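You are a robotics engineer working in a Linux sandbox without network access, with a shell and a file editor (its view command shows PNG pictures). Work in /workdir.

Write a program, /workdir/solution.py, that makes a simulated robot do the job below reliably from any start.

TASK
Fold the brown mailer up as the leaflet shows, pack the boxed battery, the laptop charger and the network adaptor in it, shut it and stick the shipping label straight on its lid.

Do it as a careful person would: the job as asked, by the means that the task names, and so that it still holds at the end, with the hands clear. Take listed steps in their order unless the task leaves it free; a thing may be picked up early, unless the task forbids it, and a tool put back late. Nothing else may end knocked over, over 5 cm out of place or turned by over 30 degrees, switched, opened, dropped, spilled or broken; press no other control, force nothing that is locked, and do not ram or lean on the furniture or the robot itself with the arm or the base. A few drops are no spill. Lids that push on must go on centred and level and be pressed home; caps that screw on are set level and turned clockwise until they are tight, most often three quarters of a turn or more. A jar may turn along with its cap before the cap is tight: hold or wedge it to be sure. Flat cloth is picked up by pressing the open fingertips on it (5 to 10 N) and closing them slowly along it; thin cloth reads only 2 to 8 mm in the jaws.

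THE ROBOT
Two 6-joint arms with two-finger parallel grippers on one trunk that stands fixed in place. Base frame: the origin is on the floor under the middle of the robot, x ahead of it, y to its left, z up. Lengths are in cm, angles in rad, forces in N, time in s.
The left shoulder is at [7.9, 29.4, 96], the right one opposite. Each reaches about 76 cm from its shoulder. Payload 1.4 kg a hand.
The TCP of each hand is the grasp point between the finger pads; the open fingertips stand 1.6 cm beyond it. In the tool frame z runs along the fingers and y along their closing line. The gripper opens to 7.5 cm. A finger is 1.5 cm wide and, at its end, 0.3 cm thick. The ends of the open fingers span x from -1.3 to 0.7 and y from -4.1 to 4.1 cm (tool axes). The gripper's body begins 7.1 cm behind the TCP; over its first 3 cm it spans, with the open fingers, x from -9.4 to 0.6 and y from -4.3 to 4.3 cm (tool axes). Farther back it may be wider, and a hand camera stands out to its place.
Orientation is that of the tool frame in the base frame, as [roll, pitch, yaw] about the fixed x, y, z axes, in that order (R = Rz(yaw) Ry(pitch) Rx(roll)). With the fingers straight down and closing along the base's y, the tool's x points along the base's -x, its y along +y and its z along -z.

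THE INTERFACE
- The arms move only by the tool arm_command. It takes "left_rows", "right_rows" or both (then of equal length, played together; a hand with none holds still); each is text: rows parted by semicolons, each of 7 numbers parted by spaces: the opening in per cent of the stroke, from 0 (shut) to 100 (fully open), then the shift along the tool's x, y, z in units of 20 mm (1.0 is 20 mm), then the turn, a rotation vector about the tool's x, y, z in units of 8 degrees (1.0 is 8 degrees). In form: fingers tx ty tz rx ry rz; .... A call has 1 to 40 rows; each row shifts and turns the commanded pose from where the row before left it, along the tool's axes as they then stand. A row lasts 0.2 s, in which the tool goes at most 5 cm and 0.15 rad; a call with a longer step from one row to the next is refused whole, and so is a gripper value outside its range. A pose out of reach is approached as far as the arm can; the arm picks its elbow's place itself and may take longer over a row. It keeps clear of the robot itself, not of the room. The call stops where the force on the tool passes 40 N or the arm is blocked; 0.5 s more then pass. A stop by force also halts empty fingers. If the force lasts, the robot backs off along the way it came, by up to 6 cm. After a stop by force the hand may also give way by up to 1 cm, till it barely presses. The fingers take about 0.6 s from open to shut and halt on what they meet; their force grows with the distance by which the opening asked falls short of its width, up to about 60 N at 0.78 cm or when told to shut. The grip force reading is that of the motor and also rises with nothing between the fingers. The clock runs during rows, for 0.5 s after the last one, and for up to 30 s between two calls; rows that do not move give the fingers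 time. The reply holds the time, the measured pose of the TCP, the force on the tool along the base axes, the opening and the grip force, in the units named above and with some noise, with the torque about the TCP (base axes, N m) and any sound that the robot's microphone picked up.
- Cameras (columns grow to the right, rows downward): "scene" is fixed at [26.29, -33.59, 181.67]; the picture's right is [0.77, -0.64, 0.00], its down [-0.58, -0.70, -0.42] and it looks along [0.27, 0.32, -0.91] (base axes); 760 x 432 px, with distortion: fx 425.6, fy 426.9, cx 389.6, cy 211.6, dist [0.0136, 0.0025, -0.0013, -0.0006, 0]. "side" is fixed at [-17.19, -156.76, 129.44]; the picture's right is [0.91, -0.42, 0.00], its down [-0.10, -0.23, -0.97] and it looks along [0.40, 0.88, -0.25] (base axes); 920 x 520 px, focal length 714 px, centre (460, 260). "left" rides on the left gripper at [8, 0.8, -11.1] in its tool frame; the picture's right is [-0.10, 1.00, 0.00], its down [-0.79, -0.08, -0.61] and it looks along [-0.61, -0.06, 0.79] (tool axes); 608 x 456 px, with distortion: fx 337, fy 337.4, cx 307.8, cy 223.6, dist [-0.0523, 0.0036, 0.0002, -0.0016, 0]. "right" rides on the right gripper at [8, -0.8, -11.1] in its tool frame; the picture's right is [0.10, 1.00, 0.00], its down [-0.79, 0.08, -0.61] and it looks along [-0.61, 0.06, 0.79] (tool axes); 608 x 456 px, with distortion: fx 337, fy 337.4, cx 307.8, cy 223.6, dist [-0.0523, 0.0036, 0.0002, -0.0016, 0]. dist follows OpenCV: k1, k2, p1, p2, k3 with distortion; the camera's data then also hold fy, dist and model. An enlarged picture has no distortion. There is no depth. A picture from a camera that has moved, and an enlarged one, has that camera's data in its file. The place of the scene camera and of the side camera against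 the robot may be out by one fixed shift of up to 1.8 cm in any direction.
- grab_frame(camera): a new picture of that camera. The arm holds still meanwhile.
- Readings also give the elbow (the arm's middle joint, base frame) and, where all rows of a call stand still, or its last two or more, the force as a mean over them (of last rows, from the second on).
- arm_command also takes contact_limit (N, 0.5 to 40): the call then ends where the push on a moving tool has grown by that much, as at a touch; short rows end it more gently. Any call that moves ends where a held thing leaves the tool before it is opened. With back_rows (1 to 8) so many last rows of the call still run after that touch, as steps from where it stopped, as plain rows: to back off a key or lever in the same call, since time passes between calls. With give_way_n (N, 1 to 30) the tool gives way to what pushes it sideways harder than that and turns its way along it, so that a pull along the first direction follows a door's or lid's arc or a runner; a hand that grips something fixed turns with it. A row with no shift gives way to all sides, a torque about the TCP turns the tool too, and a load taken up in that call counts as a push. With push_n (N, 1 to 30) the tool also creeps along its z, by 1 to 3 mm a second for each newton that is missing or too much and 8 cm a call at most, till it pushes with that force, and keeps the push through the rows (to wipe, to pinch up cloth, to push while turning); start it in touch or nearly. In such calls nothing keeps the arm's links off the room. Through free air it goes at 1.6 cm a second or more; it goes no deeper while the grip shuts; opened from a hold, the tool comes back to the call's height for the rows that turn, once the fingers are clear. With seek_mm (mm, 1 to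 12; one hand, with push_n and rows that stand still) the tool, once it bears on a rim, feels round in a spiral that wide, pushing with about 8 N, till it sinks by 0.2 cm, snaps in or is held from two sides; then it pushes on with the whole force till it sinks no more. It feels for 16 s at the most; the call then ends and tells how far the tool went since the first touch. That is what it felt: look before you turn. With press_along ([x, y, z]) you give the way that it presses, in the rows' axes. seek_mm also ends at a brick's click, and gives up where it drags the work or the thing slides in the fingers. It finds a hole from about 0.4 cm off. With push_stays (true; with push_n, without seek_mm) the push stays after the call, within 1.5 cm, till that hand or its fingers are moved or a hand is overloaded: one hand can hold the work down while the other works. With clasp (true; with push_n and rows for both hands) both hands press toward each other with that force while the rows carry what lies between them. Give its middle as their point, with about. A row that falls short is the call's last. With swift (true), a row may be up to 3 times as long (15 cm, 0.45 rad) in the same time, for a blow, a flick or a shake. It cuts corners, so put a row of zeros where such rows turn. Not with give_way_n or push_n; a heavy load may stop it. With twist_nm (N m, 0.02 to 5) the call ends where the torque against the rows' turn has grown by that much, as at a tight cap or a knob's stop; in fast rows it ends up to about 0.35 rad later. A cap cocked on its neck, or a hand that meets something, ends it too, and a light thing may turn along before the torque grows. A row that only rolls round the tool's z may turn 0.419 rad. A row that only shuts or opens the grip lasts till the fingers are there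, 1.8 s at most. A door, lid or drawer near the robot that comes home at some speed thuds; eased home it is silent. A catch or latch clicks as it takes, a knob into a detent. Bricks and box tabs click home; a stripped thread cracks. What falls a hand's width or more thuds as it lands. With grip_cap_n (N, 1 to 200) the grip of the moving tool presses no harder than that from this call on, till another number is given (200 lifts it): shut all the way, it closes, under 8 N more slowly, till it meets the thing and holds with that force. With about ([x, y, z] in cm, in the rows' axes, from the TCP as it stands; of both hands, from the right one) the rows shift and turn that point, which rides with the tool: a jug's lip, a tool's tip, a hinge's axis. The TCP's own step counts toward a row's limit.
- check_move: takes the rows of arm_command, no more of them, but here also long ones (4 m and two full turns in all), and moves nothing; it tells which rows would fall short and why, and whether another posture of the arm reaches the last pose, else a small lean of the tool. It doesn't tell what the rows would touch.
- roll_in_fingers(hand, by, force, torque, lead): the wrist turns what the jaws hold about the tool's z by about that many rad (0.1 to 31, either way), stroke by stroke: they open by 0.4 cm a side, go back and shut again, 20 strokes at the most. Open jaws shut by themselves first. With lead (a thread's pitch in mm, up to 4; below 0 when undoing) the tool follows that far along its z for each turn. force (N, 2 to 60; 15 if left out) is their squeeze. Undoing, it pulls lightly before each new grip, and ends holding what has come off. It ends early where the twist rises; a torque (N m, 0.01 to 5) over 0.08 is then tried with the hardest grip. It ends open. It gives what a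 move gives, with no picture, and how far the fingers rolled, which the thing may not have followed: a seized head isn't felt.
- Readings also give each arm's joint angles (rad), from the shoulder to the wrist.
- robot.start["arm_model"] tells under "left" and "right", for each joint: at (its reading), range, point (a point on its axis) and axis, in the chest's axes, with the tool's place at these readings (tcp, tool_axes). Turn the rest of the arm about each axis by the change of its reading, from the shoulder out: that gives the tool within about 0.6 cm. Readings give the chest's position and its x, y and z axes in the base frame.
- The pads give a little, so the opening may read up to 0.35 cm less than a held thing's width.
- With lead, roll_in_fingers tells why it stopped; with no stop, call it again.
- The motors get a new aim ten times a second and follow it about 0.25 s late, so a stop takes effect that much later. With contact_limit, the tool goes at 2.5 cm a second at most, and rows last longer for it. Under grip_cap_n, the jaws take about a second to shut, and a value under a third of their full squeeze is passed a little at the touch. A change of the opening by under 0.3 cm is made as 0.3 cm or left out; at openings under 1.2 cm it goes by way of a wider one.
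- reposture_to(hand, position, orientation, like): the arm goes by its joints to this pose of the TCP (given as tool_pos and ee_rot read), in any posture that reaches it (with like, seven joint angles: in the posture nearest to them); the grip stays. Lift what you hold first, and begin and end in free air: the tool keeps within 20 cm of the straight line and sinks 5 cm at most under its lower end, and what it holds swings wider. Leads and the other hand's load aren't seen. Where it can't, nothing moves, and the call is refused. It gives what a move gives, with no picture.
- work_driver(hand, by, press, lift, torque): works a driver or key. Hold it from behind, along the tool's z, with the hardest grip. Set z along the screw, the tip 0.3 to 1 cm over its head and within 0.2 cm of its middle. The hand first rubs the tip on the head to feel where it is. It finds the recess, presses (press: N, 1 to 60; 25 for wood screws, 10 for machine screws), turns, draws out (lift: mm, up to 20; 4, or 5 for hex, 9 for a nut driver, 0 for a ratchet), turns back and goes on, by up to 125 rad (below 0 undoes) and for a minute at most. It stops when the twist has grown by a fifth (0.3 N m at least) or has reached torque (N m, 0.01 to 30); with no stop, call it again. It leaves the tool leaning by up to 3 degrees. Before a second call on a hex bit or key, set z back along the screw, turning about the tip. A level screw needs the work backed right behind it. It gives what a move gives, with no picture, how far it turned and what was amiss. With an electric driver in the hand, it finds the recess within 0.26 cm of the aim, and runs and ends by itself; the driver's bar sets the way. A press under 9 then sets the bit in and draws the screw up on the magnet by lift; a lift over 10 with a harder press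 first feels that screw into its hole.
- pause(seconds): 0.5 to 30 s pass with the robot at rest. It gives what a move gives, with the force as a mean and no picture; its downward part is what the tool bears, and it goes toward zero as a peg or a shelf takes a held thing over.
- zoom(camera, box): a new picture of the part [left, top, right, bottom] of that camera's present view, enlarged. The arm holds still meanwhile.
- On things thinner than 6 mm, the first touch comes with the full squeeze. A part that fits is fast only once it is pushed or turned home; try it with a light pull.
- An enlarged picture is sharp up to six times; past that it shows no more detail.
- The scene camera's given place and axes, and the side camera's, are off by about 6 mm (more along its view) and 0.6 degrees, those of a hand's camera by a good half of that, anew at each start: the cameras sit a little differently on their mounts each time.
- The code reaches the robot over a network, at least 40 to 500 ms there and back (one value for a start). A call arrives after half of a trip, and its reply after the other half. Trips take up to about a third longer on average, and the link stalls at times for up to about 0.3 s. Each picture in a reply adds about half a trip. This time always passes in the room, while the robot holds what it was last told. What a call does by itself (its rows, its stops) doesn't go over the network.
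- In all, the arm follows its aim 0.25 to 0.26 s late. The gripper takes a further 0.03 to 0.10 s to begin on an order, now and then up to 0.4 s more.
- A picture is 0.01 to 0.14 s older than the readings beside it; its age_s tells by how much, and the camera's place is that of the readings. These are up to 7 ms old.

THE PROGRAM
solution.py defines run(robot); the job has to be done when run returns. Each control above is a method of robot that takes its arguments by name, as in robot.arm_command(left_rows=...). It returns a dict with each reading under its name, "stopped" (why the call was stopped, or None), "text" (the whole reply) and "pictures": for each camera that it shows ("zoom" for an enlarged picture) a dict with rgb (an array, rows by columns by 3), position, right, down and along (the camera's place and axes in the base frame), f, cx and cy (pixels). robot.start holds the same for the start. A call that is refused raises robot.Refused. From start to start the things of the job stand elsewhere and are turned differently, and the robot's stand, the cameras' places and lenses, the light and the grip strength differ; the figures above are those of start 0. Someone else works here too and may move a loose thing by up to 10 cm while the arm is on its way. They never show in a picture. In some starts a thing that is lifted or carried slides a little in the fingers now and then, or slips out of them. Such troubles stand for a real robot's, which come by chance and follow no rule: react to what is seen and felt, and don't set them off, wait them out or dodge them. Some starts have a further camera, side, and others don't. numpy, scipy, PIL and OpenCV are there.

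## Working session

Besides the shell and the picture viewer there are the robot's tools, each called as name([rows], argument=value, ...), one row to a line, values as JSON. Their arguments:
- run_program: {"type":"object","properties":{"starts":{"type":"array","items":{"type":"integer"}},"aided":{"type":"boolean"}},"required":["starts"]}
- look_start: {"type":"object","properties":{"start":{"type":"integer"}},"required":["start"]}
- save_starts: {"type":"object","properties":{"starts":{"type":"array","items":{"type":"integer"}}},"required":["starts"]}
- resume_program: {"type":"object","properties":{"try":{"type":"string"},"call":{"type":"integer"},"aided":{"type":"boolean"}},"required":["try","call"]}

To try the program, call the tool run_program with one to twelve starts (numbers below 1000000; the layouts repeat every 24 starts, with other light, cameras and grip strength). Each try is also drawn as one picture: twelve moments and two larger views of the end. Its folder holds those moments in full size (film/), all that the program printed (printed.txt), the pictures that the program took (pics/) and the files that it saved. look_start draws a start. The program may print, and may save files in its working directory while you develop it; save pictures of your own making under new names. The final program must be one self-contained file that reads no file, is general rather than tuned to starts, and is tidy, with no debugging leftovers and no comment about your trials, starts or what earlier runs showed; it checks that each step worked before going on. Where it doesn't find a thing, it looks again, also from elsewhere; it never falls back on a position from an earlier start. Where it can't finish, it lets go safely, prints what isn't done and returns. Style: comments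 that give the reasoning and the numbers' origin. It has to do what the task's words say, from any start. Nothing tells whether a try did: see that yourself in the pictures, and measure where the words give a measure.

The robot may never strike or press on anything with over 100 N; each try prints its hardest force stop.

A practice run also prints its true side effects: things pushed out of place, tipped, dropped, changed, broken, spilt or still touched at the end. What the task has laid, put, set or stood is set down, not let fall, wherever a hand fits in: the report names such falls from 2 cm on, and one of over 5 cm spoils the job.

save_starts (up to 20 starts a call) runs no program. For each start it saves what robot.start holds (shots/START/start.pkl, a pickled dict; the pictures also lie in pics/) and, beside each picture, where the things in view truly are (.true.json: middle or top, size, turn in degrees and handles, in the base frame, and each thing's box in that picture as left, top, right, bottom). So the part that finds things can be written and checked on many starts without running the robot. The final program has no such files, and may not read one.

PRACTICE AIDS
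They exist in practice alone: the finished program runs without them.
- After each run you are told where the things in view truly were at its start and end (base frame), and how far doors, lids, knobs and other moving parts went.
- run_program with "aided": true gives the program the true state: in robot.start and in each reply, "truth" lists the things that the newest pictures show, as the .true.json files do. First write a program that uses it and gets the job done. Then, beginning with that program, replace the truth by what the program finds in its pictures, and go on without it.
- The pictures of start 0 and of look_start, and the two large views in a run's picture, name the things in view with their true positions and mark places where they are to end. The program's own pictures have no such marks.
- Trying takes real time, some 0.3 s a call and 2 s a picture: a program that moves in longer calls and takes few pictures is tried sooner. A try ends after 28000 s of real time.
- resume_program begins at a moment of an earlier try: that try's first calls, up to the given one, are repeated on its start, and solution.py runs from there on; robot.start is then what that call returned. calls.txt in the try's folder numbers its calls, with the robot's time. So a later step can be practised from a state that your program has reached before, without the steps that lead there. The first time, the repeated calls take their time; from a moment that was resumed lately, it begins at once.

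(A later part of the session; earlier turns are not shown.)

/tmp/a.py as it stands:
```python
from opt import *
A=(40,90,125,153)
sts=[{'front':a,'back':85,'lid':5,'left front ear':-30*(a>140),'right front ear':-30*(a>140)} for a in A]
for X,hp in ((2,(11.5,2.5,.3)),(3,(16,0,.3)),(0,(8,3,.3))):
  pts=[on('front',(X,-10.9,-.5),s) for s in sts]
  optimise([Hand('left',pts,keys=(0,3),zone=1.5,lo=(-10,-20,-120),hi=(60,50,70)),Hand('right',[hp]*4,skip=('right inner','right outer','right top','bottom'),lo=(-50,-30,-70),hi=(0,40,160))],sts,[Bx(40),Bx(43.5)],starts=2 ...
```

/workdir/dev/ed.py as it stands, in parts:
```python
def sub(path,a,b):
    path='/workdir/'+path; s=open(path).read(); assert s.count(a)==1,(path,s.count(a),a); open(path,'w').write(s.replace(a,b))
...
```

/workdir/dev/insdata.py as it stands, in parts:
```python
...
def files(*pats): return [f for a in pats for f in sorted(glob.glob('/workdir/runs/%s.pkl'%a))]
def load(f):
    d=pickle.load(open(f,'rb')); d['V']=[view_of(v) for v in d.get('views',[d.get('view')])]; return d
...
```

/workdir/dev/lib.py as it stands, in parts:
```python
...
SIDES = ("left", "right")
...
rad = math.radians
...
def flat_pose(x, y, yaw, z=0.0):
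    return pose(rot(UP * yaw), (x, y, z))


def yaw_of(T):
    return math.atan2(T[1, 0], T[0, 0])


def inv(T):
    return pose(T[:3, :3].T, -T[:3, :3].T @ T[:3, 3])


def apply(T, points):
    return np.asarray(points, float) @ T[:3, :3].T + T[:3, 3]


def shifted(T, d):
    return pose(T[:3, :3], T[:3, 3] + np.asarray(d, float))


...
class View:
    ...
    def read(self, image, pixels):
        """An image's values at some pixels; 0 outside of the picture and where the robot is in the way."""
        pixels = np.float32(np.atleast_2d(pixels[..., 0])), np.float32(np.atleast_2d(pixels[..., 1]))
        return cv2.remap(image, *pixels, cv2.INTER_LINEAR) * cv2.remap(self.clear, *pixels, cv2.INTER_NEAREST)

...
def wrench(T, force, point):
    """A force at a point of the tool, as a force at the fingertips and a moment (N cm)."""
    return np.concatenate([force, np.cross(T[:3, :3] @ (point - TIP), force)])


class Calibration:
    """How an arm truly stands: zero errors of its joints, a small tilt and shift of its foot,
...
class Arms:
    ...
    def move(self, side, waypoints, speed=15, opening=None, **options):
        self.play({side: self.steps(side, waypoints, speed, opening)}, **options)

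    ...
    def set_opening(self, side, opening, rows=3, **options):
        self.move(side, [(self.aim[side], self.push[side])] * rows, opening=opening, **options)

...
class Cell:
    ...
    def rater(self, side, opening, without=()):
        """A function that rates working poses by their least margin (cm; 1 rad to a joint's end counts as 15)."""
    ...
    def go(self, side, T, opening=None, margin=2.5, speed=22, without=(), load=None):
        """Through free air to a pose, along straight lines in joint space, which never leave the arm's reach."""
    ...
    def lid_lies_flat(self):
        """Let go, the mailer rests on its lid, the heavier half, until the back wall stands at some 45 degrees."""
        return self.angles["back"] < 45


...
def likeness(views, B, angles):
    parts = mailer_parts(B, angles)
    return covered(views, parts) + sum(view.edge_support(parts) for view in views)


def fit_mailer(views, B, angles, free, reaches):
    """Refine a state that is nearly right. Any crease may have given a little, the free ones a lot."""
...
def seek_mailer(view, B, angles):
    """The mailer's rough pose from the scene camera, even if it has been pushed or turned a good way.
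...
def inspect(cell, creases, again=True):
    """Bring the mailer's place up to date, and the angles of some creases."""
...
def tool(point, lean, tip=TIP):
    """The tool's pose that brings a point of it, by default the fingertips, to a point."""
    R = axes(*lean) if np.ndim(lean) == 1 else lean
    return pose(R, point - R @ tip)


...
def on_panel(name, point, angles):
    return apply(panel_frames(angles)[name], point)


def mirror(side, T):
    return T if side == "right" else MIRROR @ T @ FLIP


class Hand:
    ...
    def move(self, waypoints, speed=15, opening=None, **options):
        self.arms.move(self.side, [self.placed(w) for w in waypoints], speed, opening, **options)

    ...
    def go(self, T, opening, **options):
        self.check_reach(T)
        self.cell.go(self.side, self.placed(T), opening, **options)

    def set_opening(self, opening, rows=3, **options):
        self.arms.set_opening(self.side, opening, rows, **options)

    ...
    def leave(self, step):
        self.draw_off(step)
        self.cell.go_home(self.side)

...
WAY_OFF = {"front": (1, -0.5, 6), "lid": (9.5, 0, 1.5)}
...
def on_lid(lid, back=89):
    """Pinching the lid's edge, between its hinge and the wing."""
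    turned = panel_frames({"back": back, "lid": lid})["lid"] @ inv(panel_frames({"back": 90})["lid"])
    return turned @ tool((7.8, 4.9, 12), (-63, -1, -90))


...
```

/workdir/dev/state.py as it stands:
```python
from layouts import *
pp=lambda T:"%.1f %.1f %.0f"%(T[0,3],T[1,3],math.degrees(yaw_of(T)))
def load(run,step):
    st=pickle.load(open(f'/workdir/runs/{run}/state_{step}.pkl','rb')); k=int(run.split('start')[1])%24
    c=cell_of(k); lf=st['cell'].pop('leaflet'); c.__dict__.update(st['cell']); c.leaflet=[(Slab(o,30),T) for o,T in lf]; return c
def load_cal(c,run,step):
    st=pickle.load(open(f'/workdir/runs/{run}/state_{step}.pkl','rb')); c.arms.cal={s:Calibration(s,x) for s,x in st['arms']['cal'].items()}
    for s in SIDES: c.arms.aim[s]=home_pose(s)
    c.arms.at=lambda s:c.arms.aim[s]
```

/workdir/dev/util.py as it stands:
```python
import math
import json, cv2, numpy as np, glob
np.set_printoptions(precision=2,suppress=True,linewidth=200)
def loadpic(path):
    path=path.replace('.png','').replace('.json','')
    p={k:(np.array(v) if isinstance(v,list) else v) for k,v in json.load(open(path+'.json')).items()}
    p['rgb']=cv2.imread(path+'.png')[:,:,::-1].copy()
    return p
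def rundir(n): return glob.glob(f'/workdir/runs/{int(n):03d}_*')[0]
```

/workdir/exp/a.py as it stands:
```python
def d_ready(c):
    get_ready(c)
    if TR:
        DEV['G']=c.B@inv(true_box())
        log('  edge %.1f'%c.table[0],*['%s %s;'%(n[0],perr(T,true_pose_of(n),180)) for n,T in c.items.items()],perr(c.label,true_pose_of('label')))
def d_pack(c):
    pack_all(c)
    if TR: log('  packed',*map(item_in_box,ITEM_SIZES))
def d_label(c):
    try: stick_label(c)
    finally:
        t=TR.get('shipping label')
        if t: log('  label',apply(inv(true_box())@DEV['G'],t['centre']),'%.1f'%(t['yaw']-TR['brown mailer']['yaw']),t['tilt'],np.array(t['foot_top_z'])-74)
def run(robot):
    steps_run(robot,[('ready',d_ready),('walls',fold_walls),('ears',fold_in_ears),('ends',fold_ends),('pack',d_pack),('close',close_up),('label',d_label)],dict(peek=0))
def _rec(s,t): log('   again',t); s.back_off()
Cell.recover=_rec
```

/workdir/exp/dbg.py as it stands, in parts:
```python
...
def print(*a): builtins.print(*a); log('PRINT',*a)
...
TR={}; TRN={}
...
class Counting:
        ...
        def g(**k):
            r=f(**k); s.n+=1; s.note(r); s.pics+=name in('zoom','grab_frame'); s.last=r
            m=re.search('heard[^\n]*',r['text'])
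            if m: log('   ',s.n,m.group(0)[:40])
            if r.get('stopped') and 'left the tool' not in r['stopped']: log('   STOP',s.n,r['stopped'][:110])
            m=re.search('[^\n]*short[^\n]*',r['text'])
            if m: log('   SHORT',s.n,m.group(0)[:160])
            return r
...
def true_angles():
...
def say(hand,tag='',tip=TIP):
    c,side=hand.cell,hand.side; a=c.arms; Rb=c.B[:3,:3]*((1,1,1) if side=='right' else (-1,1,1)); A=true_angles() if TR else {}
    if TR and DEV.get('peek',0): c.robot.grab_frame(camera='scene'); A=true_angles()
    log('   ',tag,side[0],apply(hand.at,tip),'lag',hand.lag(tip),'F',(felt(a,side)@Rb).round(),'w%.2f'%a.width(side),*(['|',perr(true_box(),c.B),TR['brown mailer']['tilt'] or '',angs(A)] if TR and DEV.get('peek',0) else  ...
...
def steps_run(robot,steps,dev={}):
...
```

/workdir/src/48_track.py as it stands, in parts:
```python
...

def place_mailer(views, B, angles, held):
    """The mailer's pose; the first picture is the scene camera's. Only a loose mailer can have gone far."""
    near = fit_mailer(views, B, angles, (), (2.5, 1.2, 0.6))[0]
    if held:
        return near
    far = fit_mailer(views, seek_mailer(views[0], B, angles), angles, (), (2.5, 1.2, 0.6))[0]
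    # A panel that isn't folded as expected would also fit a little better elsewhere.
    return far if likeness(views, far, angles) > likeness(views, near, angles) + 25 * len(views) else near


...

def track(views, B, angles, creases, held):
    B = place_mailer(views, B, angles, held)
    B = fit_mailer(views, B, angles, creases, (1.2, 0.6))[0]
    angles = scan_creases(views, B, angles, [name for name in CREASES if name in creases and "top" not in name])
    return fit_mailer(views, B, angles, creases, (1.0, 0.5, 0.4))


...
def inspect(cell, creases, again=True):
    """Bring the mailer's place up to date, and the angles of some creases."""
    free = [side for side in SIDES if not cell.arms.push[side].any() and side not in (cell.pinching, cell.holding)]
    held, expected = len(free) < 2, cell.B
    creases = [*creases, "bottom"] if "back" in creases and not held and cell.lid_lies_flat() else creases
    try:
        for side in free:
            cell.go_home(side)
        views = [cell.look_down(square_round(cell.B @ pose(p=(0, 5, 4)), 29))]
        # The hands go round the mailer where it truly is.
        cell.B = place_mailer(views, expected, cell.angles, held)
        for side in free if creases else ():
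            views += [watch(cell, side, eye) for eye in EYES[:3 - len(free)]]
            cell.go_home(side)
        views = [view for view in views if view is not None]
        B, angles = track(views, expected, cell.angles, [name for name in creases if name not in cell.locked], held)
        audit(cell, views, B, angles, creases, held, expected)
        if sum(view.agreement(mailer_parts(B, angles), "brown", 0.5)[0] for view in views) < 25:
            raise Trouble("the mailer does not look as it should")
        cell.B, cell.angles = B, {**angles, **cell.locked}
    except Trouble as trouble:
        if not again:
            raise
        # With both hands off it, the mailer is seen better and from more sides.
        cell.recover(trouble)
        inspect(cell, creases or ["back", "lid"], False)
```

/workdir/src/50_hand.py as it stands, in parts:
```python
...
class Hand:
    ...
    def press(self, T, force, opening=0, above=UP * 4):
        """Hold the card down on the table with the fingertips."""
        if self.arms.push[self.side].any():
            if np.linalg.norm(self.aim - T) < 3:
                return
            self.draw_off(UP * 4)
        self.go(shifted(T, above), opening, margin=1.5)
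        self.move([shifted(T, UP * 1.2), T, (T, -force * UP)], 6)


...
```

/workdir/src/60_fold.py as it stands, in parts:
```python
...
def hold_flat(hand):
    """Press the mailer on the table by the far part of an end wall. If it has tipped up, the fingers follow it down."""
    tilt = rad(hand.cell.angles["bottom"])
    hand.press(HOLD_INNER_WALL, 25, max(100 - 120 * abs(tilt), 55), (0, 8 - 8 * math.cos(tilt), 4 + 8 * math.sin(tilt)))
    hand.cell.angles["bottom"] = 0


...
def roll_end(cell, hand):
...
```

```bash
cd /workdir; cat dev/ins.py dev/insdata.py dev/trk_eval.py; sed -n 1,183p src/28_vision.py
```

```text
from util import *; import pickle,sys,glob
fs=[f for a in sys.argv[2:] for f in sorted(glob.glob('/workdir/runs/%s'%a))]; W=int(sys.argv[1]); ims=[]
for f in fs:
    d=pickle.load(open(f,'rb'))
    for v in d.get('views',[d.get('view')]):
        if v['cam']=='scene' and 'views' in d and len(d['views'])>1: continue
        im=cv2.imdecode(v['pic']['rgb'],1)[...,::-1]; im=cv2.resize(im,(W,W*3//4),interpolation=cv2.INTER_AREA).copy(); cv2.putText(im,f[-8:-4]+v['cam'][0],(3,14),0,.5,(0,255,255),1); ims.append(im)
n=max(1,1600//W); n=min(n,len(ims)); ims+=[ims[0]*0]*(-len(ims)%n)
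cv2.imwrite('/workdir/pics/sheet.png',np.vstack([np.hstack(ims[i:i+n]) for i in range(0,len(ims),n)]))
from util import *; from lib import *; import pickle,glob
def view_of(v):
    p=dict(v['pic']); p['rgb']=cv2.imdecode(p['rgb'],1); w=View(p); w.rgb=p['rgb']; w.T=v['T']; w.cam=v['cam']
    w.clear=np.unpackbits(v['clear'])[:w.bright.size].reshape(w.bright.shape).astype(np.float32); return w
def files(*pats): return [f for a in pats for f in sorted(glob.glob('/workdir/runs/%s.pkl'%a))]
def load(f):
    d=pickle.load(open(f,'rb')); d['V']=[view_of(v) for v in d.get('views',[d.get('view')])]; return d
def draw(view,parts,col=(0,255,0),im=None):
    im=view.rgb.copy() if im is None else im
    for slab,T in parts: cv2.polylines(im,[np.int32(view.project(apply(T,np.column_stack([slab.outline,np.zeros(len(slab.outline))])))*16)],True,col,1,cv2.LINE_AA,4)
    return im
def sheet(ims,W=520,n=3):
    ims=[cv2.resize(i,(W,W*3//4),interpolation=cv2.INTER_AREA) for i in ims]; ims+=[ims[0]*0]*(-len(ims)%n)
    cv2.imwrite('/workdir/pics/sheet.png',np.vstack([np.hstack(ims[i:i+n]) for i in range(0,len(ims),n)])[...,::-1])
import sys,time,os
from insdata import *; import lib
from multiprocessing import Pool
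def sh(n): return ''.join(w[0] for w in n.split())+('l' if n=='flap' else '')
def one(f):
    d=load(f); t=time.process_time(); A0=dict(d['A0']); cr=d['creases']
    if os.environ.get('WRONG'):
        if not cr: return None
        for n in cr: A0[n]=0. if A0[n]>30 else 60.
    B,A=track(d['V'],d['B0'],A0,cr,d.get('held',d['pinching'] is not None)); e=inv(d['B'])@B; e=np.array([e[0,3],e[1,3],math.degrees(yaw_of(e))])
    fresh=[n for n in CREASES if n in d['A'] and (d['age'][n]<14 or n in('front','back'))]
    bad=['%s%s %.0f/%.0f(%.0f)'%('*'*(n in cr),sh(n),A[n],d['A'][n],A0[n]) for n in fresh if abs(A[n]-d['A'][n])>(7 if n in cr else 9)]
    parts=mailer_parts(B,A); ag=[v.agreement(parts,'brown',.5) for v in d['V']]
    return f,e,[(n,A[n]-d['A'][n]) for n in cr if n in fresh],'%s %d %s %s | ag %d %.2f | %.1fs'%(f[14:-4].replace('_start','.').replace('/ins',''),len(d['V']),e.round(1),' '.join(bad),ag[0][0],ag[0][1],time.process_time()-t),bool(bad) or abs(e[:2]).max()>.7 or abs(e[2])>2 or ag[0][1]<.6
if __name__=='__main__':
    R=[r for r in Pool(2).map(one,files(*sys.argv[1:])) if r]
    for r in R:
        if r[4]: print(r[3])
    E=np.array([r[1] for r in R]); print(len(R),'rms',np.sqrt((E**2).mean(0)),'mean',E.mean(0))
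    D={}
    for r in R:
        for n,x in r[2]: D.setdefault(n.split()[-1],[]).append(x)
    print(*['%s %.1f±%.1f'%(k,np.median(v),np.percentile(np.abs(v),80)) for k,v in D.items()])


# ---------------------------------------------------------------------------
# Pictures
# ---------------------------------------------------------------------------
TABLE_COLOUR = np.array([86, 112, 130], np.float32)


class View:
    """An undistorted picture with its camera's pose T (x right, y down, z along).
    Its maps are +1 where a pixel surely shows that stuff, -1 where it surely doesn't, and 0 where it can't tell."""

    def __init__(self, picture, tints):
        u, _, vt = np.linalg.svd(np.column_stack([picture["right"], picture["down"], picture["along"]]))
        self.T = pose(u @ vt, picture["position"])
        self.f = np.array([picture["f"], picture.get("fy", picture["f"])], float)
        self.c = np.array([picture["cx"], picture["cy"]], float) - 0.5
        rgb = np.asarray(picture["rgb"], np.float32)
        self.size = np.array(rgb.shape[1::-1])
        K = np.array([[self.f[0], 0, self.c[0]], [0, self.f[1], self.c[1]], [0, 0, 1]])
        dist = np.array(picture.get("dist", np.zeros(5)), float)
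        maps = cv2.initUndistortRectifyMap(K, dist, None, K, rgb.shape[1::-1], cv2.CV_32FC1)
        rgb = cv2.GaussianBlur(cv2.remap(rgb, *maps, cv2.INTER_LINEAR, borderMode=cv2.BORDER_REPLICATE), (0, 0), 0.7)
        # The blue table top is the grey card that takes out each camera's brightness and colour cast.
        # It is the bluest tenth of most pictures; the list of tints keeps what that was in this camera's others.
        blueness = rgb[..., 2] / (rgb[..., 0] + 4)
        tints.append(np.percentile(blueness, 92))
        blue = blueness > 0.81 * np.median(tints)
        if blue.mean() > 0.02:
            rgb *= TABLE_COLOUR / np.median(rgb[blue], 0)
        self.bright = rgb.mean(-1)
        self.slopes = [cv2.Sobel(np.log(self.bright + 15), cv2.CV_32F, *way, scale=1 / 8) for way in ((1, 0), (0, 1))]
        # Warmth is 0.2 or more on cardboard, up to 0.13 on the floor, 0 on white and black,
        # -0.2 on the table and -0.45 on the battery's blue end.
        warm = (rgb[..., 0] - rgb[..., 2]) / (rgb[..., 0] + rgb[..., 2] + 20)
        grey = (0.105 - abs(warm)) / 0.045
        white = np.minimum(grey, (self.bright - 110) / 30)
        stuff = {"card": warm / 0.16, "brown": (warm - 0.155) / 0.04, "table": (0.11 - abs(warm + 0.21)) / 0.05,
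                 "white": white, "battery": np.maximum(white, (-0.31 - warm) / 0.05),
                 "dark": np.minimum(grey, (125 - self.bright) / 30)}
        stuff["thing"] = -np.maximum(stuff["brown"], stuff["table"])
        self.maps = {name: np.clip(m, -1, 1) for name, m in stuff.items()}
        # Print, and the blur between the battery's white and its blue, would pass for edges.
        for name in ("thing", "battery"):
            self.maps[name] = cv2.morphologyEx(self.maps[name], cv2.MORPH_CLOSE, np.ones((5, 5)))
        self.clear = np.ones_like(warm)

    def project(self, points, T=None):
        P = apply(inv(self.T if T is None else T), points)
        return P[..., :2] / np.maximum(P[..., 2:], 0.5) * self.f + self.c

    def rays(self, pixels):
        n = (pixels - self.c) / self.f
        return np.column_stack([n, np.ones(len(n))]) @ self.T[:3, :3].T

    def scale(self, point):
        """Pixels to a centimetre at that point."""
        return self.f[0] / max(apply(inv(self.T), point)[2], 5.0)

    def hide(self, balls):
        for (*centre, radius), depth in zip(balls, apply(inv(self.T), balls[:, :3])[:, 2]):
            if depth > radius + 2:
                u, v = np.clip(self.project(centre), -4000, 4000)
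                cv2.circle(self.clear, (round(u), round(v)), math.ceil(radius * self.f[0] / depth), 0, -1)

    def read(self, image, pixels):
        """An image's values at some pixels; 0 outside of the picture and where the robot is in the way."""
        pixels = np.float32(np.atleast_2d(pixels[..., 0])), np.float32(np.atleast_2d(pixels[..., 1]))
        return cv2.remap(image, *pixels, cv2.INTER_LINEAR) * cv2.remap(self.clear, *pixels, cv2.INTER_NEAREST)

    def plan(self, stuff, z, centre, half, fineness):
        """A map laid on the level z, seen from above: rows run along x and columns along y."""
        steps = np.arange(-round(half * fineness), round(half * fineness) + 1) / fineness
        grid = np.stack(np.broadcast_arrays(centre[0] + steps[:, None], centre[1] + steps, z), -1)
        return self.read(self.maps[stuff], self.project(grid))

    def outline(self, parts):
        """Points where the parts stand out against their background: each one's part, its place on that part,
        its pixel and the outward direction there."""
        index = np.concatenate([np.full(len(slab.rims), i) for i, (slab, _) in enumerate(parts)])
        local = np.vstack([slab.rims for slab, _ in parts])
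        pixels = self.project(np.vstack([apply(T, slab.rims) for slab, T in parts]))
        along = self.project(np.vstack([apply(T, slab.rims + 0.05 * np.tile(slab.along, (2, 1))) for slab, T in parts]))
        middles = self.project(np.array([apply(T, slab.corners.mean(0)) for slab, T in parts]))
        out = (along - pixels)[:, ::-1] * (1, -1)
        out *= (np.sign((out * (pixels - middles[index])).sum(1)) / (np.linalg.norm(out, axis=1) + 1e-9))[:, None]
        keep = np.flatnonzero(self.read(self.clear, pixels)[0] > 0.9)
        for beyond in (0.3, 4):
            keep = keep[np.isinf(first_hit(self.T[:3, 3], self.rays(pixels[keep] + out[keep] * beyond), planes_of(parts)))]
        return index[keep], local[keep], pixels[keep], out[keep]

    def sightings(self, parts, stuff, reach):
        """The outline, with each pixel moved to the nearest place (within reach, cm) where the stuff truly ends."""
        index, local, pixels, out = self.outline(parts)
        if not len(index):
            return index, local, pixels, out
        n = math.ceil(reach * self.scale(parts[0][1][:3, 3])) + 5
        steps = np.arange(-n, n + 1)
        lines = self.read(self.maps[stuff], pixels[:, None] + out[:, None] * steps[:, None])
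        windows = np.lib.stride_tricks.sliding_window_view(lines, 10, axis=1)
        ends = ((windows[..., 4] > 0) & (windows[..., 5] <= 0)
                & (windows[..., :5].max(-1) > 0.5) & (windows[..., 5:].min(-1) < -0.5))
        offsets = steps[4:-5] + windows[..., 4] / np.maximum(windows[..., 4] - windows[..., 5], 1e-6)
        offset = np.take_along_axis(offsets, np.where(ends, abs(offsets), 1e9).argmin(1)[:, None], 1)
        keep = ends.any(1)
        return index[keep], local[keep], (pixels + out * offset)[keep], out[keep]

    def misfit(self, sightings, parts, T=None):
        """By how many centimetres the parts miss the sightings."""
        index, local, pixels, out = sightings
        frames = np.array([F for _, F in parts])[index]
        points = np.einsum("nij,nj->ni", frames[:, :3, :3], local) + frames[:, :3, 3]
        return ((self.project(points, T) - pixels) * out).sum(1) / self.scale(parts[0][1][:3, 3])

    def agreement(self, parts, stuff, within=0.2):
        """How many points of the parts' outline the picture confirms, and which share of those in view that is."""
        good = (abs(self.misfit(self.sightings(parts, stuff, within), parts)) < within).sum()
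        return good, good / max(len(self.outline(parts)[0]), 1)

    def shadow(self, parts):
        """1 on the pixels that the parts cover."""
        mask = np.zeros_like(self.clear)
        for slab, T in parts:
            corners = np.clip(self.project(apply(T, slab.corners)), -4000, 4000)
            cv2.fillConvexPoly(mask, cv2.convexHull(np.int32(corners * 8)), 1, shift=3)
        return mask

    def edge_support(self, parts):
        """How many centimetres of the panels' visible edges show as a step in brightness, less those that don't."""
        points = np.vstack([apply(T, slab.rim) for slab, T in parts])
        along = np.vstack([slab.along @ T[:3, :3].T for slab, T in parts])
        inward = np.vstack([np.cross(UP, slab.along) @ T[:3, :3].T for slab, T in parts])
        rays = points - self.T[:3, 3]
        seen = (1 - first_hit(self.T[:3, 3], rays, planes_of(parts))) * np.linalg.norm(rays, axis=1) < 0.7
        pixels = self.project(points[seen])
        across = (self.project(points[seen] + 0.7 * along[seen]) - pixels)[:, ::-1] * (1, -1)
        length = np.linalg.norm(across, axis=1) + 1e-6
        across, scale = across / length[:, None], self.scale(points[0])
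        steps = np.linspace(-0.45, 0.45, 9)
        lines = pixels[:, None] + across[:, None] * steps[:, None] * scale
        slope = abs(sum(self.read(image, lines) * way[:, None] for image, way in zip(self.slopes, across.T)))
        # A change of 6 % from one pixel to the next is well above the grain.
        shows = (np.minimum(slope / 0.06, 1) * (1 - 3 * steps ** 2)).max(1)
        not_card = np.minimum(self.read(self.maps["brown"], self.project((points + 0.6 * inward)[seen]))[0], 0)
        return ((shows - 0.5 + not_card) * self.read(self.clear, pixels)[0] * length).sum() / scale


def fit_outline(views, model, stuff, x, sigma, reaches):
    """Fit the numbers x that place the parts model(x), looking ever more closely for their outline."""
    x = prior = np.array(x, float)
    sigma = np.array(sigma, float)
    for reach in reaches:
        seen = [view.sightings(model(x), stuff, reach) for view in views]

        def residuals(y):
            parts = model(y)
            return np.concatenate([view.misfit(s, parts) for view, s in zip(views, seen)])

        x, spread = adjust(residuals, x, prior, sigma, reach / 5)
    return x, spread


def search(view, patterns, z, centre, half, yaws, fineness):
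    """The level pose, within a square, at which patterns fit best, and how well (up to 1).
    A pattern is a stuff with the outlines that it fills; a border 1 cm wide round them has to be free of it."""
    r = math.ceil((max(np.linalg.norm(o, axis=1).max() for _, outlines in patterns for o in outlines) + 1.5) * fineness)
    plans = [view.plan(stuff, z, centre, half + r / fineness, fineness) for stuff, _ in patterns]
    disc = cv2.getStructuringElement(cv2.MORPH_ELLIPSE, (2 * math.ceil(fineness) + 1,) * 2)
    best = (-np.inf, None)
    for yaw in yaws:
        score = 0
        for plan, (_, outlines) in zip(plans, patterns):
            inside = np.zeros((2 * r + 1, 2 * r + 1), np.float32)
            for outline in outlines:
                corners = outline @ rot(UP * yaw)[:2, :2].T * fineness + r
                cv2.fillConvexPoly(inside, np.int32(corners[:, ::-1] * 16), 1, shift=4)
            border = cv2.dilate(inside, disc) - inside
            score = score + cv2.matchTemplate(plan, inside / inside.sum() - border / border.sum(), cv2.TM_CCORR)
        _, top, _, (j, i) = cv2.minMaxLoc(score / 2 / len(patterns))
        if top > best[0]:
            x, y = np.asarray(centre[:2]) + (np.array([i, j]) - (len(score) - 1) / 2) / fineness
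            best = (top, (x, y, yaw))
    return np.array(best[1]), best[0]
```

```bash
cd /workdir; sed -i 's/w=View(p);/w=View(p,[]);/' dev/insdata.py; cat > /tmp/t3.py <<'E'
import sys,time
from insdata import *; import lib
from multiprocessing import Pool
def err(B,T): e=inv(T)@B; return np.array([e[0,3],e[1,3],math.degrees(yaw_of(e))]).round(1)
def one(f):
    d=pickle.load(open(f,'rb'))
    if not d.get('held'): return None
    d=load(f); V,B,A=d['V'],d['B0'],d['A0']
    near=fit_mailer(V,B,A,(),(2.5,1.2,.6))[0]; far=fit_mailer(V,seek_mailer(V[0],B,A),A,(),(2.5,1.2,.6))[0]
    return f[14:-4],len(V),err(B,d['B']),err(near,d['B']),err(far,d['B']),(likeness(V,far,A)-likeness(V,near,A))/len(V),d['creases']
if __name__=='__main__':
    R=[r for r in Pool(2).map(one,files('168_start25/ins*','153_*/ins*','154_*/ins*')) if r]
    print(len(R))
    for r in R:
        if r[5]>6 or abs(r[3][:2]).max()>1 or abs(r[3][2])>3 or abs(r[2][:2]).max()>2 or abs(r[2][2])>5: print(*r[:5],'%.0f'%r[5],r[6])
E
time dev/py /tmp/t3.py
```

```text
383
168_start25/ins_0182 3 [-0.9 -3.8 -9.6] [ -0.3  -3.2 -10.3] [-0.1 -0.1  0.4] 349 ['front']
153_start26/ins_0415 3 [0.2 0.1 0.6] [0.3 0.  0.5] [ 0.3 -0.1  0.4] 6 ['back', 'left outer']
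153_start41/ins_0482 3 [-0.1  0.2  0.1] [ 0.1  0.1 -0.5] [ 0.1 -0.2 -0.4] 10 ['back', 'left outer']
153_start46/ins_0466 1 [-0.8  0.3 -0.6] [ 0.1  0.1 -1.7] [ 0.2  0.1 -1.6] 7 []
153_start47/ins_0532 3 [ 0.6 -0.2  0.4] [0.5 0.2 0.1] [ 0.5  0.  -0.5] 8 ['back', 'left outer']
154_start40/ins_0412 3 [ 0.2 -0.1  1. ] [ 0.3 -0.1  0.5] [ 0.3 -0.3  0.8] 12 ['back', 'left outer', 'left top', 'left inner']
154_start70/ins_0574 3 [ 0.4 -0.6 -0.2] [-0.7 -0.1  0.4] [-0.7  0.1  0.4] 8 ['back', 'right outer']
real	1m0.097s
user	1m53.579s
sys	0m2.967s
```

```bash
cd /workdir; cat > /tmp/e.py <<'E'
from ed import *
sub('src/48_track.py','''def place_mailer(views, B, angles, held):
    """The mailer's pose; the first picture is the scene camera's. Only a loose mailer can have gone far."""
    near = fit_mailer(views, B, angles, (), (2.5, 1.2, 0.6))[0]
    if held:
        return near
    far = fit_mailer(views, seek_mailer(views[0], B, angles), angles, (), (2.5, 1.2, 0.6))[0]
''','''def place_mailer(views, B, angles):
    """The mailer's pose, near where it was or far from there; the first picture is the scene camera's."""
    near, far = (fit_mailer(views, T, angles, (), (2.5, 1.2, 0.6))[0] for T in (B, seek_mailer(views[0], B, angles)))
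''')
sub('src/48_track.py','''def track(views, B, angles, creases, held):
    B = place_mailer(views, B, angles, held)''','''def track(views, B, angles, creases):
    B = place_mailer(views, B, angles)''')
sub('src/48_track.py','place_mailer(views, expected, cell.angles, held)','place_mailer(views, expected, cell.angles)')
sub('src/48_track.py','if name not in cell.locked], held)','if name not in cell.locked])')
sub('src/50_hand.py','''            if np.linalg.norm(self.aim - T) < 3:
''','''            # A mailer that would tip up is not let go just because the fingers stand a little off.
            if np.linalg.norm(self.aim - T) < (3 if self.cell.lid_lies_flat() else 0.4):
''')
sub('src/60_fold.py','max(100 - 120 * abs(tilt), 55)','max(92 - 100 * abs(tilt), 55)')
E
cd dev; PYTHONPATH=. python3 /tmp/e.py; cd ..; grep -n "place_mailer\|track(" src/*.py; sed -i "s/,cr,d.get('held',d\['pinching'\] is not None))/,cr)/" dev/trk_eval.py
cat > exp/w.py <<'E'
def run(robot):
    steps_run(robot,[('raised',0),('left',lambda c:roll_end(c,Hand(c,'left')))],dict(peek=1))
E
python3 build.py exp/dbg.py exp/trk.py exp/a.py exp/w.py 168.87:raised
```

```text
src/48_track.py:53:def place_mailer(views, B, angles):
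src/48_track.py:85:def track(views, B, angles, creases):
src/48_track.py:86:    B = place_mailer(views, B, angles)
src/48_track.py:117:        cell.B = place_mailer(views, expected, cell.angles)
src/48_track.py:122:        B, angles = track(views, expected, cell.angles, [name for name in creases if name not in cell.locked])
resume 168_start87 call 414
```

resume_program(try="168_start87", call=414, aided=true)

```text
start 87: the program ran to its end; ended at 1232 s after 36 calls; force stops 0; side effects: sp box front is still touched; picture: runs/169_start87/film.png
truly, at the start (base frame, cm): brown mailer middle [50.8, 15.6, 74.1], turned 54.0 degrees; boxed battery middle [54.6, 46.0, 74.8], turned 23.0 degrees; brown mailer inside top [50.4, 15.9, 74.3], turned 54.0 degrees; laptop charger middle [36.5, 45.6, 75.1], turned -72.0 degrees; network adaptor middle [31.9, -27.8, 74.8], turned 62.0 degrees; shipping label middle [45.5, -30.5, 81.5], turned -97.0 degrees; brown mailer lid middle [37.0, 25.5, 74.1], turned to -0.0 degrees (shut 90.0, open 0.0); brown mailer tuck flap middle [30.4, 30.1, 74.1], turned to -0.0 degrees (shut 90.0, open 0.0); brown mailer right lid wing middle [44.0, 35.1, 74.1], turned to 0.0 degrees (shut 90.0, open 0.0); brown mailer left inner wall middle [38.0, -2.2, 74.1], turned to 0.0 degrees (shut 90.0, open 0.0); brown mailer back wall middle [43.8, 20.6, 74.1], turned to -0.0 degrees (shut 90.0, open 0.0); brown mailer left wall top middle [40.3, 1.0, 74.1], turned to 0.0 degrees (shut 90.0, open 0.0); brown mailer right back ear middle [51.0, 30.4, 74.1], turned to 0.0 degrees (shut 90.0, open 0.0); brown mailer left lid wing middle [30.2, 15.7, 74.1], turned to 0.0 degrees (shut 90.0, open 0.0); brown mailer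 left back ear middle [36.9, 10.6, 74.1], turned to 0.0 degrees (shut 90.0, open 0.0); brown mailer left outer wall middle [42.6, 4.2, 74.1], turned to -0.0 degrees (shut 90.0, open 0.0)
truly, at the end (base frame, cm): brown mailer middle [36.7, -4.7, 74.2], turned -96.0 degrees; boxed battery middle [45.5, 53.9, 74.8], turned 134.0 degrees; brown mailer inside top [37.1, -4.7, 74.3], turned -96.0 degrees; laptop charger middle [35.0, 47.9, 75.1], turned -46.0 degrees; network adaptor middle [46.5, -44.0, 74.8], turned -1.0 degrees; shipping label middle [45.5, -30.5, 81.5], turned -97.0 degrees; brown mailer right front ear middle [32.9, -14.3, 77.7], turned to 92.7 degrees (shut 90.0, open 0.0); brown mailer front wall middle [31.7, -4.2, 77.8], turned to 88.1 degrees (shut 90.0, open 0.0); brown mailer right outer wall middle [35.4, -17.8, 76.5], turned to 39.7 degrees (shut 90.0, open 0.0); brown mailer right back ear middle [39.5, -15.4, 78.1], turned to 80.7 degrees (shut 90.0, open 0.0); brown mailer right wall top middle [35.1, -20.8, 79.0], turned to 1.1 degrees (shut 90.0, open 0.0); brown mailer back wall middle [42.6, -5.3, 77.7], turned to 73.5 degrees (shut 90.0, open 0.0); brown mailer right inner wall middle [34.8, -23.7, 81.6], turned to 1.2 degrees (shut 90.0, open 0.0); brown mailer right lid wing middle [43.7, -17.3, 85.6], turned to 0.2 degrees (shut 90.0, open 0.0); brown mailer lid middle [44.9, -5.5, 85.7], turned to 1.0 degrees (shut 90.0, open 0.0); brown mailer left front ear middle [34.8, 5.5, 77.7], turned to 89.4 degrees (shut 90.0, open 0.0)
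truly, parts that move: brown mailer lid turns from 90 (shut) to 0 (open) degrees: -0 at the start, -0 to 7.7 on the way, 1 at the end; brown mailer tuck flap turns from 90 (shut) to 0 (open) degrees: -0 at the start, -0 to -0 on the way, 0 at the end; brown mailer right lid wing turns from 90 (shut) to 0 (open) degrees: 0 at the start, -0.2 to 1.6 on the way, 0.2 at the end; brown mailer left inner wall turns from 90 (shut) to 0 (open) degrees: 0 at the start, 0 to 110.9 on the way, 89.2 at the end; brown mailer back wall turns from 90 (shut) to 0 (open) degrees: -0 at the start, -0 to 148.8 on the way, 73.5 at the end; brown mailer left wall top turns from 90 (shut) to 0 (open) degrees: 0 at the start, -0.4 to 90.3 on the way, 90.2 at the end; brown mailer right back ear turns from 90 (shut) to 0 (open) degrees: 0 at the start, -28.6 to 141.3 on the way, 80.7 at the end; brown mailer left lid wing turns from 90 (shut) to 0 (open) degrees: 0 at the start, 0 to 2.1 on the way, 0.5 at the end
```

```bash
cd /workdir; cut -c1-200 runs/169_start87/log.txt; grep -h -B3 -A4 "^    up l" runs/154_start2[4-9]/log.txt | grep -E "apex|up l|rolled" | cut -c1-120 | head -24
```

```text
    apex l [ 8.9  4.2 19.8] lag [-0.2 -0.4 -0.1] F [-0. -1. -1.] w0.00 | 0.0 0.0 0.3 3 f91 b87 l5 lfe86 rfe93 lbe70 rbe82 lo44 ro40
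    up l [ 9.   0.8 13.3] lag [ 0.2  0.  -0.2] F [-0. -0. -0.] w0.00 | 0.0 0.0 0.3  f88 b75 lfe90 rfe93 lbe90 rbe81 lo90 ro40 lt8 li7
    rolled l [9.2 1.9 6. ] lag [-0.2  0.6  0.5] F [ 0.  1. -3.] w7.49 | 0.0 0.0 0.3  f88 b75 lfe89 rfe93 lbe88 rbe81 lo87 ro40 lt87 li13
    shut l [10.1  2.8  3.2] lag [-0.1 -0.3 -0.7] F [-1.  1. -3.] w0.84 | -0.1 0.1 -0.7  f88 b74 lfe90 rfe93 lbe90 rbe81 lo90 ro40 lt69 li111
    435 heard: click
    locked 28 l [10.4  1.6  1.2] lag [-0.4  0.9  1.1] F [  1.   4. -23.] w0.94 | -0.1 0.2 -0.7  f88 b74 lfe89 rfe93 lbe89 rbe81 lo90 ro40 lt90 li90
  see 449 b76 lo88
== left n450 t1231 p8 cpu2 37.5 -5.1 -95 
    apex l [ 9.5 -2.1 13. ] lag [0.2 0.1 0.1] F [-0. -0.  0.] w0.00
    apex l [ 8.7  4.1 19.4] lag [-0.  -0.4  0.4] F [ 1. -2.  1.] w0.00
    up l [ 9.1  0.8 13.3] lag [ 0.1 -0.  -0.2] F [-1.  0. -0.] w0.00
    rolled l [9.2 1.8 5.9] lag [-0.2  0.6  0.5] F [ 1.  0. -2.] w7.46
    up l [ 4.2 -5.6 11.7] lag [-0.1  0.9  0.3] F [-0.  4. -1.] w3.42
    apex l [ 5.2 -5.6  5.7] lag [-0.2  0.2  0.1] F [-0.  6. -1.] w0.00
    apex l [ 9.7 -2.2 13.1] lag [0.  0.2 0.1] F [-1.  0. -0.] w0.00
    apex l [ 8.9  4.1 19.4] lag [-0.2 -0.3  0.3] F [ 0. -1.  0.] w0.00
    up l [ 9.3  0.7 13.3] lag [-0.1  0.1 -0.2] F [-3.  1. -2.] w0.00
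    rolled l [9.4 1.7 6. ] lag [-0.3  0.7  0.5] F [ 0.  1. -3.] w7.50
    up l [ 4.5 -5.4 11.5] lag [-0.4  0.8  0.4] F [-1.  4. -0.] w3.43
    apex l [ 5.1 -5.5  5.6] lag [-0.1  0.1  0.1] F [-0.  5. -0.] w0.00
    apex l [ 9.6 -2.1 13.1] lag [ 0.1  0.1 -0. ] F [-1.  0. -0.] w0.00
    apex l [ 8.8  4.1 19.8] lag [-0.1 -0.4 -0. ] F [ 0. -2. -0.] w0.00
    up l [ 9.2  0.7 13.3] lag [ 0.   0.1 -0.1] F [-2.  1. -1.] w0.00
    rolled l [9.3 1.5 5.9] lag [-0.3  0.9  0.5] F [-1.  3. -5.] w7.48
    apex l [ 9.6 -2.2 13.1] lag [0.  0.2 0. ] F [-1.  1. -0.] w0.00
    apex l [ 8.8  4.  19.5] lag [-0.1 -0.2  0.3] F [-0. -1.  0.] w0.00
    up l [ 9.2  0.8 13.2] lag [-0.   0.  -0.1] F [-2.  1. -1.] w0.00
    rolled l [9.2 1.7 6.1] lag [-0.2  0.7  0.4] F [-0.  2. -4.] w7.50
    up l [ 4.2 -5.7 11.7] lag [-0.   1.   0.3] F [-1.  5. -1.] w3.44
    apex l [ 5.  -5.6  5.6] lag [-0.   0.2  0.1] F [-0.  5. -1.] w0.00
    apex l [ 9.6 -1.8 13.2] lag [ 0.1 -0.2 -0.1] F [-0. -0. -0.] w0.00
    apex l [ 8.6  4.3 19.6] lag [ 0.1 -0.5  0.2] F [ 1. -2.  0.] w0.00
```

```bash
cd /workdir; cat > /tmp/t2.py <<'E'
import pickle,glob,re,os
for d in sorted(glob.glob('/workdir/runs/1[2-5]*_start*')):
    if not os.path.exists(d+'/log.txt'): continue
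    log=open(d+'/log.txt').read()
    clicks=[int(m) for m in re.findall(r'(\d+) heard[^\n]*click',log)]
    if not clicks: continue
    G=sorted(glob.glob(d+'/ins_*.pkl')); a=[g for g in G if int(g[-8:-4])<clicks[0]]; b=[g for g in G if int(g[-8:-4])>clicks[0]]
    if not a or not b: continue
    A,B=(pickle.load(open(g,'rb'))['A'] for g in (a[-1],b[0]))
    print(os.path.basename(d).replace('_start','.'),'b%.0f e%.0f/%.0f o%.0f/%.0f>%.0f;'%(*[A.get(k,-1) for k in ('back','left back ear','right back ear','left outer','right outer')],B['back']),end=' ')
E
python3 /tmp/t2.py; echo; cat dev/opt.py | head -30
```

```text
122.0 b77 e80/81 o54/43>74; 122.3 b75 e77/85 o44/43>88; 122.5 b79 e90/95 o90/44>88; 131.11 b74 e80/75 o43/43>88; 131.7 b78 e81/89 o44/44>88; 133.6 b77 e88/78 o44/43>88; 134.1 b77 e80/86 o43/43>88; 135.13 b75 e79/83 o51/42>76; 144.10 b85 e90/81 o90/41>88; 144.12 b75 e84/76 o44/39>87; 144.16 b75 e79/90 o43/43>88; 144.19 b75 e82/85 o44/43>88; 144.2 b74 e74/91 o44/43>88; 144.22 b76 e88/80 o43/41>88; 153.26 b73 e71/86 o44/43>88; 153.33 b75 e76/89 o44/44>88; 153.39 b74 e74/84 o43/44>88; 153.41 b74 e84/74 o44/40>87; 153.42 b76 e86/78 o43/43>87; 153.44 b76 e80/86 o43/44>88; 153.45 b83 e88/70 o51/25>87; 153.46 b76 e78/87 o43/41>88; 153.47 b83 e77/85 o40/42>88; 154.24 b74 e74/86 o43/43>88; 154.25 b76 e80/82 o44/42>88; 154.27 b77 e77/90 o52/43>88; 154.28 b76 e78/85 o43/43>88; 154.29 b75 e76/78 o43/44>88; 154.30 b82 e89/80 o90/41>88; 154.40 b85 e89/84 o90/41>88; 154.56 b79 e77/80 o50/39>88; 154.59 b76 e81/84 o43/42>88; 154.63 b73 e84/70 o44/41>87; 154.67 b75 e81/85 o43/42>88; 154.70 b83 e86/87 o51/41>88; 
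# offline search for hand orientations: several hands, key frames, several box poses
import sys,time; sys.path.insert(0,'/workdir/dev')
from lib import *
np.set_printoptions(precision=1,suppress=True,linewidth=200)
def Bx(x=42.5,y=0,yaw=-90): return pose(rot(UP*rad(yaw)),[x,y,74])
NAMES=list(PANELS)
NE=max(len(OUTLINE_PLANES[n][1]) for n in NAMES)
NN=np.array([np.resize(OUTLINE_PLANES[n][0],(NE,2)) for n in NAMES]); OO=np.array([np.resize(OUTLINE_PLANES[n][1],NE) for n in NAMES])
def prep(angles):
    fr=panel_frames(angles); I=np.array([inv(fr[n]) for n in NAMES])
    A=np.einsum('pek,pkj->pej',NN,I[:,:2,:]); A[:,:,3]-=OO
    return np.concatenate([A,I[:,2:3,:]],1).reshape(-1,4).astype(np.float32)
_hb={}
def balls_of(side,T,op):
    q,room=solve_arm(side,T); fr=chain(side,q)
    if (side,op) not in _hb: _hb[side,op]=hand_balls(side,op)
    return np.vstack([placed(T,_hb[side,op]),placed(pose(fr[3][:3,:3],fr[4][:3,3]),WRIST),placed(fr[3],WRIST_LINK),placed(fr[2],FOREARM)]),room,q
def marg(side,B,T,op,P,tip,skip,zone):
    balls,room,q=balls_of(side,T,op)
    m={'room':room*15,'trunk':gap_to_trunk(balls)}
    d=np.minimum(*(np.linalg.norm(balls[:,:3]-apply(T,np.array([tip[0],s*op*.0375,tip[2]])),axis=1) for s in (1,-1)))
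    near=placed(inv(B),balls[d>zone]); w=np.minimum(d[d>zone]/8,1)
    m['table']=((near[:,2]-near[:,3])/w).min()
    for A in P:
        G=(A[:,:3]@near[:,:3].T.astype(np.float32)+A[:,3:]).reshape(len(NAMES),NE+1,-1)
        b=G[:,:-1].max(1); h=abs(G[:,-1])-.15
        g=((np.hypot(np.maximum(b,0),np.maximum(h,0))+np.minimum(b,0)*(h<near[:,3])*.3-near[:,3])/w).min(1)
        for n,v in zip(NAMES,g):
            if n not in skip: m[n]=min(m.get(n,99),v)
    return m,balls
```

```bash
cd /workdir; cat > /tmp/t4.py <<'E'
from state import *
import lib; lib.note=lambda *a:0
c=load('168_start87','left'); load_cal(c,'168_start87','left'); c.items={}; c.label=None; c.leaflet=[]
print(pp(c.B),{k:round(v) for k,v in c.angles.items()})
for s in SIDES: c.arms.cal[s]=Calibration(s)
res=[]
places=[flat_pose(x,y,rad(w),74) for x,y,w in ((37.5,-5,-95),(41,0,-90),(39,5,-85))]
rates={}
for i,B in enumerate(places):
  for b in (70,90):
    c.B=B; c.angles['back']=b; c.angles['lid']=0; rates[i,b]=c.rater('left',0)
for x in (4,7.5):
  res=[]
  for tx in (-75,-65,-55,-45):
    for ty in (-35,-25,-15,-5):
      for az in (-150,-120,-90,-60,-30,0,30,60,90,120,150,180):
        m=[rates[i,b]([places[i]@mirror('left',tool(on_panel('back',(x,11.2,-1.0),{'back':b}),(tx,ty,az)))]) for i,b in rates]
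        res.append((round(min(m),2),tx,ty,az,np.round(m,1).tolist()))
  res.sort(reverse=True); print(x,*res[:7],sep='\n')
E
time dev/py /tmp/t4.py
```

```text
37.4 -5.2 -94 {'bottom': 0, 'front': 86, 'back': 76, 'lid': 0, 'flap': 0, 'left front ear': 90, 'right front ear': 90, 'left back ear': 90, 'right back ear': 83, 'left outer': 90, 'right outer': 44, 'left top': 90, 'right top': 1, 'left inner': 90, 'right inner': 1, 'left wing': 0, 'right wing': -1}
4
(np.float64(0.41), -75, -15, 0, [0.4, 0.7, 0.4, 0.7, 0.4, 0.7])
(np.float64(-0.26), -65, -15, 0, [-0.3, -0.1, -0.3, -0.1, -0.3, -0.1])
(np.float64(-0.26), -75, -5, -30, [-0.3, -0.0, -0.3, -0.0, -0.3, -0.0])
(np.float64(-0.42), -65, -15, -30, [-0.4, -0.3, -0.4, -0.3, -0.4, -0.3])
(np.float64(-0.77), -65, -15, -60, [-0.8, -0.7, -0.8, -0.7, -0.8, -0.7])
(np.float64(-0.8), -55, -15, 0, [-0.8, -0.5, -0.8, -0.5, -0.8, -0.5])
(np.float64(-0.83), -55, -15, -30, [-0.8, 0.2, -0.8, 0.2, -0.8, 0.2])
7.5
(np.float64(0.61), -65, -15, -30, [0.6, 0.8, 0.6, 0.8, 0.6, 0.8])
(np.float64(0.05), -65, -15, 0, [0.1, 0.7, 0.1, 0.7, 0.1, 0.7])
(np.float64(-0.02), -65, -15, -60, [-0.0, 0.7, -0.0, 0.7, -0.0, 0.7])
(np.float64(-0.06), -55, -15, -30, [-0.1, 0.8, -0.1, 0.8, -0.1, 0.8])
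(np.float64(-0.17), -75, -5, -30, [-0.2, 0.6, -0.2, 0.6, -0.2, 0.6])
(np.float64(-0.25), -55, -15, 0, [-0.2, 0.8, -0.2, 0.8, -0.2, 0.8])
(np.float64(-0.3), -65, -5, -30, [-0.3, 0.6, -0.3, 0.6, -0.3, 0.6])
real	0m2.355s
user	0m1.498s
sys	0m0.154s
```

```bash
cd /workdir; cat > exp/w.py <<'E'
def d_try(c):
    hand=Hand(c,'left'); b=c.angles['back']
    T=on_lid(c.angles['lid'],b)
    hand.go(shifted(T,WAY_OFF['lid']),55,margin=1.5); hand.move([T],10); hand.set_opening(0,4,grip_cap_n=200); say(hand,'grip')
    T=on_lid(0,89); hinge=apply(inv(T),np.array([7.8,4.9,7.4]))
    for F in (0,3,6,9,12):
        hand.move([(T,wrench(T,np.array([0,-F,-4.]),hinge))]*2,6); say(hand,'F%d'%F)
        if TR['back wall']['now']>86.5 and true_angles()['back']>86.5: break
    hand.move([T],6); say(hand,'off'); hand.set_opening(45); hand.leave(WAY_OFF['lid'])
    inspect(c,['back','lid'])
def run(robot):
    steps_run(robot,[('left',0),('try',d_try)],dict(peek=1))
E
python3 build.py exp/dbg.py exp/trk.py exp/a.py exp/w.py 169.87:left
```

```text
resume 169_start87 call 450
```

```bash
cd /workdir; sed -i "s/\[('left',0),('try',d_try)\]/[('raised',0),('left',lambda c:roll_end(c,Hand(c,'left'))),('try',d_try)]/" exp/w.py; python3 build.py exp/dbg.py exp/trk.py exp/a.py exp/w.py 168.87:raised
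```

```text
resume 168_start87 call 414
```

resume_program(try="168_start87", call=414, aided=true)

```text
start 87: the program ran to its end; ended at 1284 s after 62 calls; force stops 0; side effects: sp box front is still touched; picture: runs/170_start87/film.png
truly, at the start (base frame, cm): brown mailer middle [50.8, 15.6, 74.1], turned 54.0 degrees; boxed battery middle [54.6, 46.0, 74.8], turned 23.0 degrees; brown mailer inside top [50.4, 15.9, 74.3], turned 54.0 degrees; laptop charger middle [36.5, 45.6, 75.1], turned -72.0 degrees; network adaptor middle [31.9, -27.8, 74.8], turned 62.0 degrees; shipping label middle [45.5, -30.5, 81.5], turned -97.0 degrees; brown mailer lid middle [37.0, 25.5, 74.1], turned to -0.0 degrees (shut 90.0, open 0.0); brown mailer tuck flap middle [30.4, 30.1, 74.1], turned to -0.0 degrees (shut 90.0, open 0.0); brown mailer right lid wing middle [44.0, 35.1, 74.1], turned to 0.0 degrees (shut 90.0, open 0.0); brown mailer left inner wall middle [38.0, -2.2, 74.1], turned to 0.0 degrees (shut 90.0, open 0.0); brown mailer back wall middle [43.8, 20.6, 74.1], turned to -0.0 degrees (shut 90.0, open 0.0); brown mailer left wall top middle [40.3, 1.0, 74.1], turned to 0.0 degrees (shut 90.0, open 0.0); brown mailer right back ear middle [51.0, 30.4, 74.1], turned to 0.0 degrees (shut 90.0, open 0.0); brown mailer left lid wing middle [30.2, 15.7, 74.1], turned to 0.0 degrees (shut 90.0, open 0.0); brown mailer left back ear middle [36.9, 10.6, 74.1], turned to 0.0 degrees (shut 90.0, open 0.0); brown mailer left outer wall middle [42.6, 4.2, 74.1], turned to -0.0 degrees (shut 90.0, open 0.0)
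truly, at the end (base frame, cm): brown mailer middle [36.2, -4.5, 74.2], turned -94.0 degrees; boxed battery middle [45.5, 53.9, 74.8], turned 134.0 degrees; brown mailer inside top [36.6, -4.5, 74.4], turned -94.0 degrees; laptop charger middle [35.0, 47.9, 75.1], turned -46.0 degrees; network adaptor middle [46.5, -44.0, 74.8], turned -1.0 degrees; shipping label middle [45.5, -30.5, 81.5], turned -97.0 degrees; brown mailer right front ear middle [32.7, -14.2, 77.7], turned to 92.7 degrees (shut 90.0, open 0.0); brown mailer front wall middle [31.3, -4.2, 77.8], turned to 89.8 degrees (shut 90.0, open 0.0); brown mailer right outer wall middle [35.3, -17.6, 76.6], turned to 39.7 degrees (shut 90.0, open 0.0); brown mailer right back ear middle [39.1, -15.1, 78.2], turned to 80.7 degrees (shut 90.0, open 0.0); brown mailer right wall top middle [35.0, -20.7, 79.1], turned to 1.1 degrees (shut 90.0, open 0.0); brown mailer back wall middle [41.9, -4.9, 77.9], turned to 76.2 degrees (shut 90.0, open 0.0); brown mailer right inner wall middle [34.8, -23.6, 81.7], turned to 1.2 degrees (shut 90.0, open 0.0); brown mailer right lid wing middle [42.9, -16.9, 85.9], turned to 0.2 degrees (shut 90.0, open 0.0); brown mailer lid middle [43.7, -5.0, 86.1], turned to 0.8 degrees (shut 90.0, open 0.0); brown mailer left front ear middle [34.1, 5.7, 77.7], turned to 89.4 degrees (shut 90.0, open 0.0)
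truly, parts that move: brown mailer lid turns from 90 (shut) to 0 (open) degrees: -0 at the start, -0 to 13.1 on the way, 0.8 at the end; brown mailer tuck flap turns from 90 (shut) to 0 (open) degrees: -0 at the start, -0 to -0 on the way, 0 at the end; brown mailer right lid wing turns from 90 (shut) to 0 (open) degrees: 0 at the start, 0 to 0.2 on the way, 0.2 at the end; brown mailer left inner wall turns from 90 (shut) to 0 (open) degrees: 0 at the start, 0 to 110.9 on the way, 103.6 at the end; brown mailer back wall turns from 90 (shut) to 0 (open) degrees: -0 at the start, -0 to 87.3 on the way, 76.2 at the end; brown mailer left wall top turns from 90 (shut) to 0 (open) degrees: 0 at the start, 0 to 90.4 on the way, 75.6 at the end; brown mailer right back ear turns from 90 (shut) to 0 (open) degrees: 0 at the start, 0 to 81.4 on the way, 80.7 at the end; brown mailer left lid wing turns from 90 (shut) to 0 (open) degrees: 0 at the start, -0.1 to 1 on the way, 0.8 at the end
```

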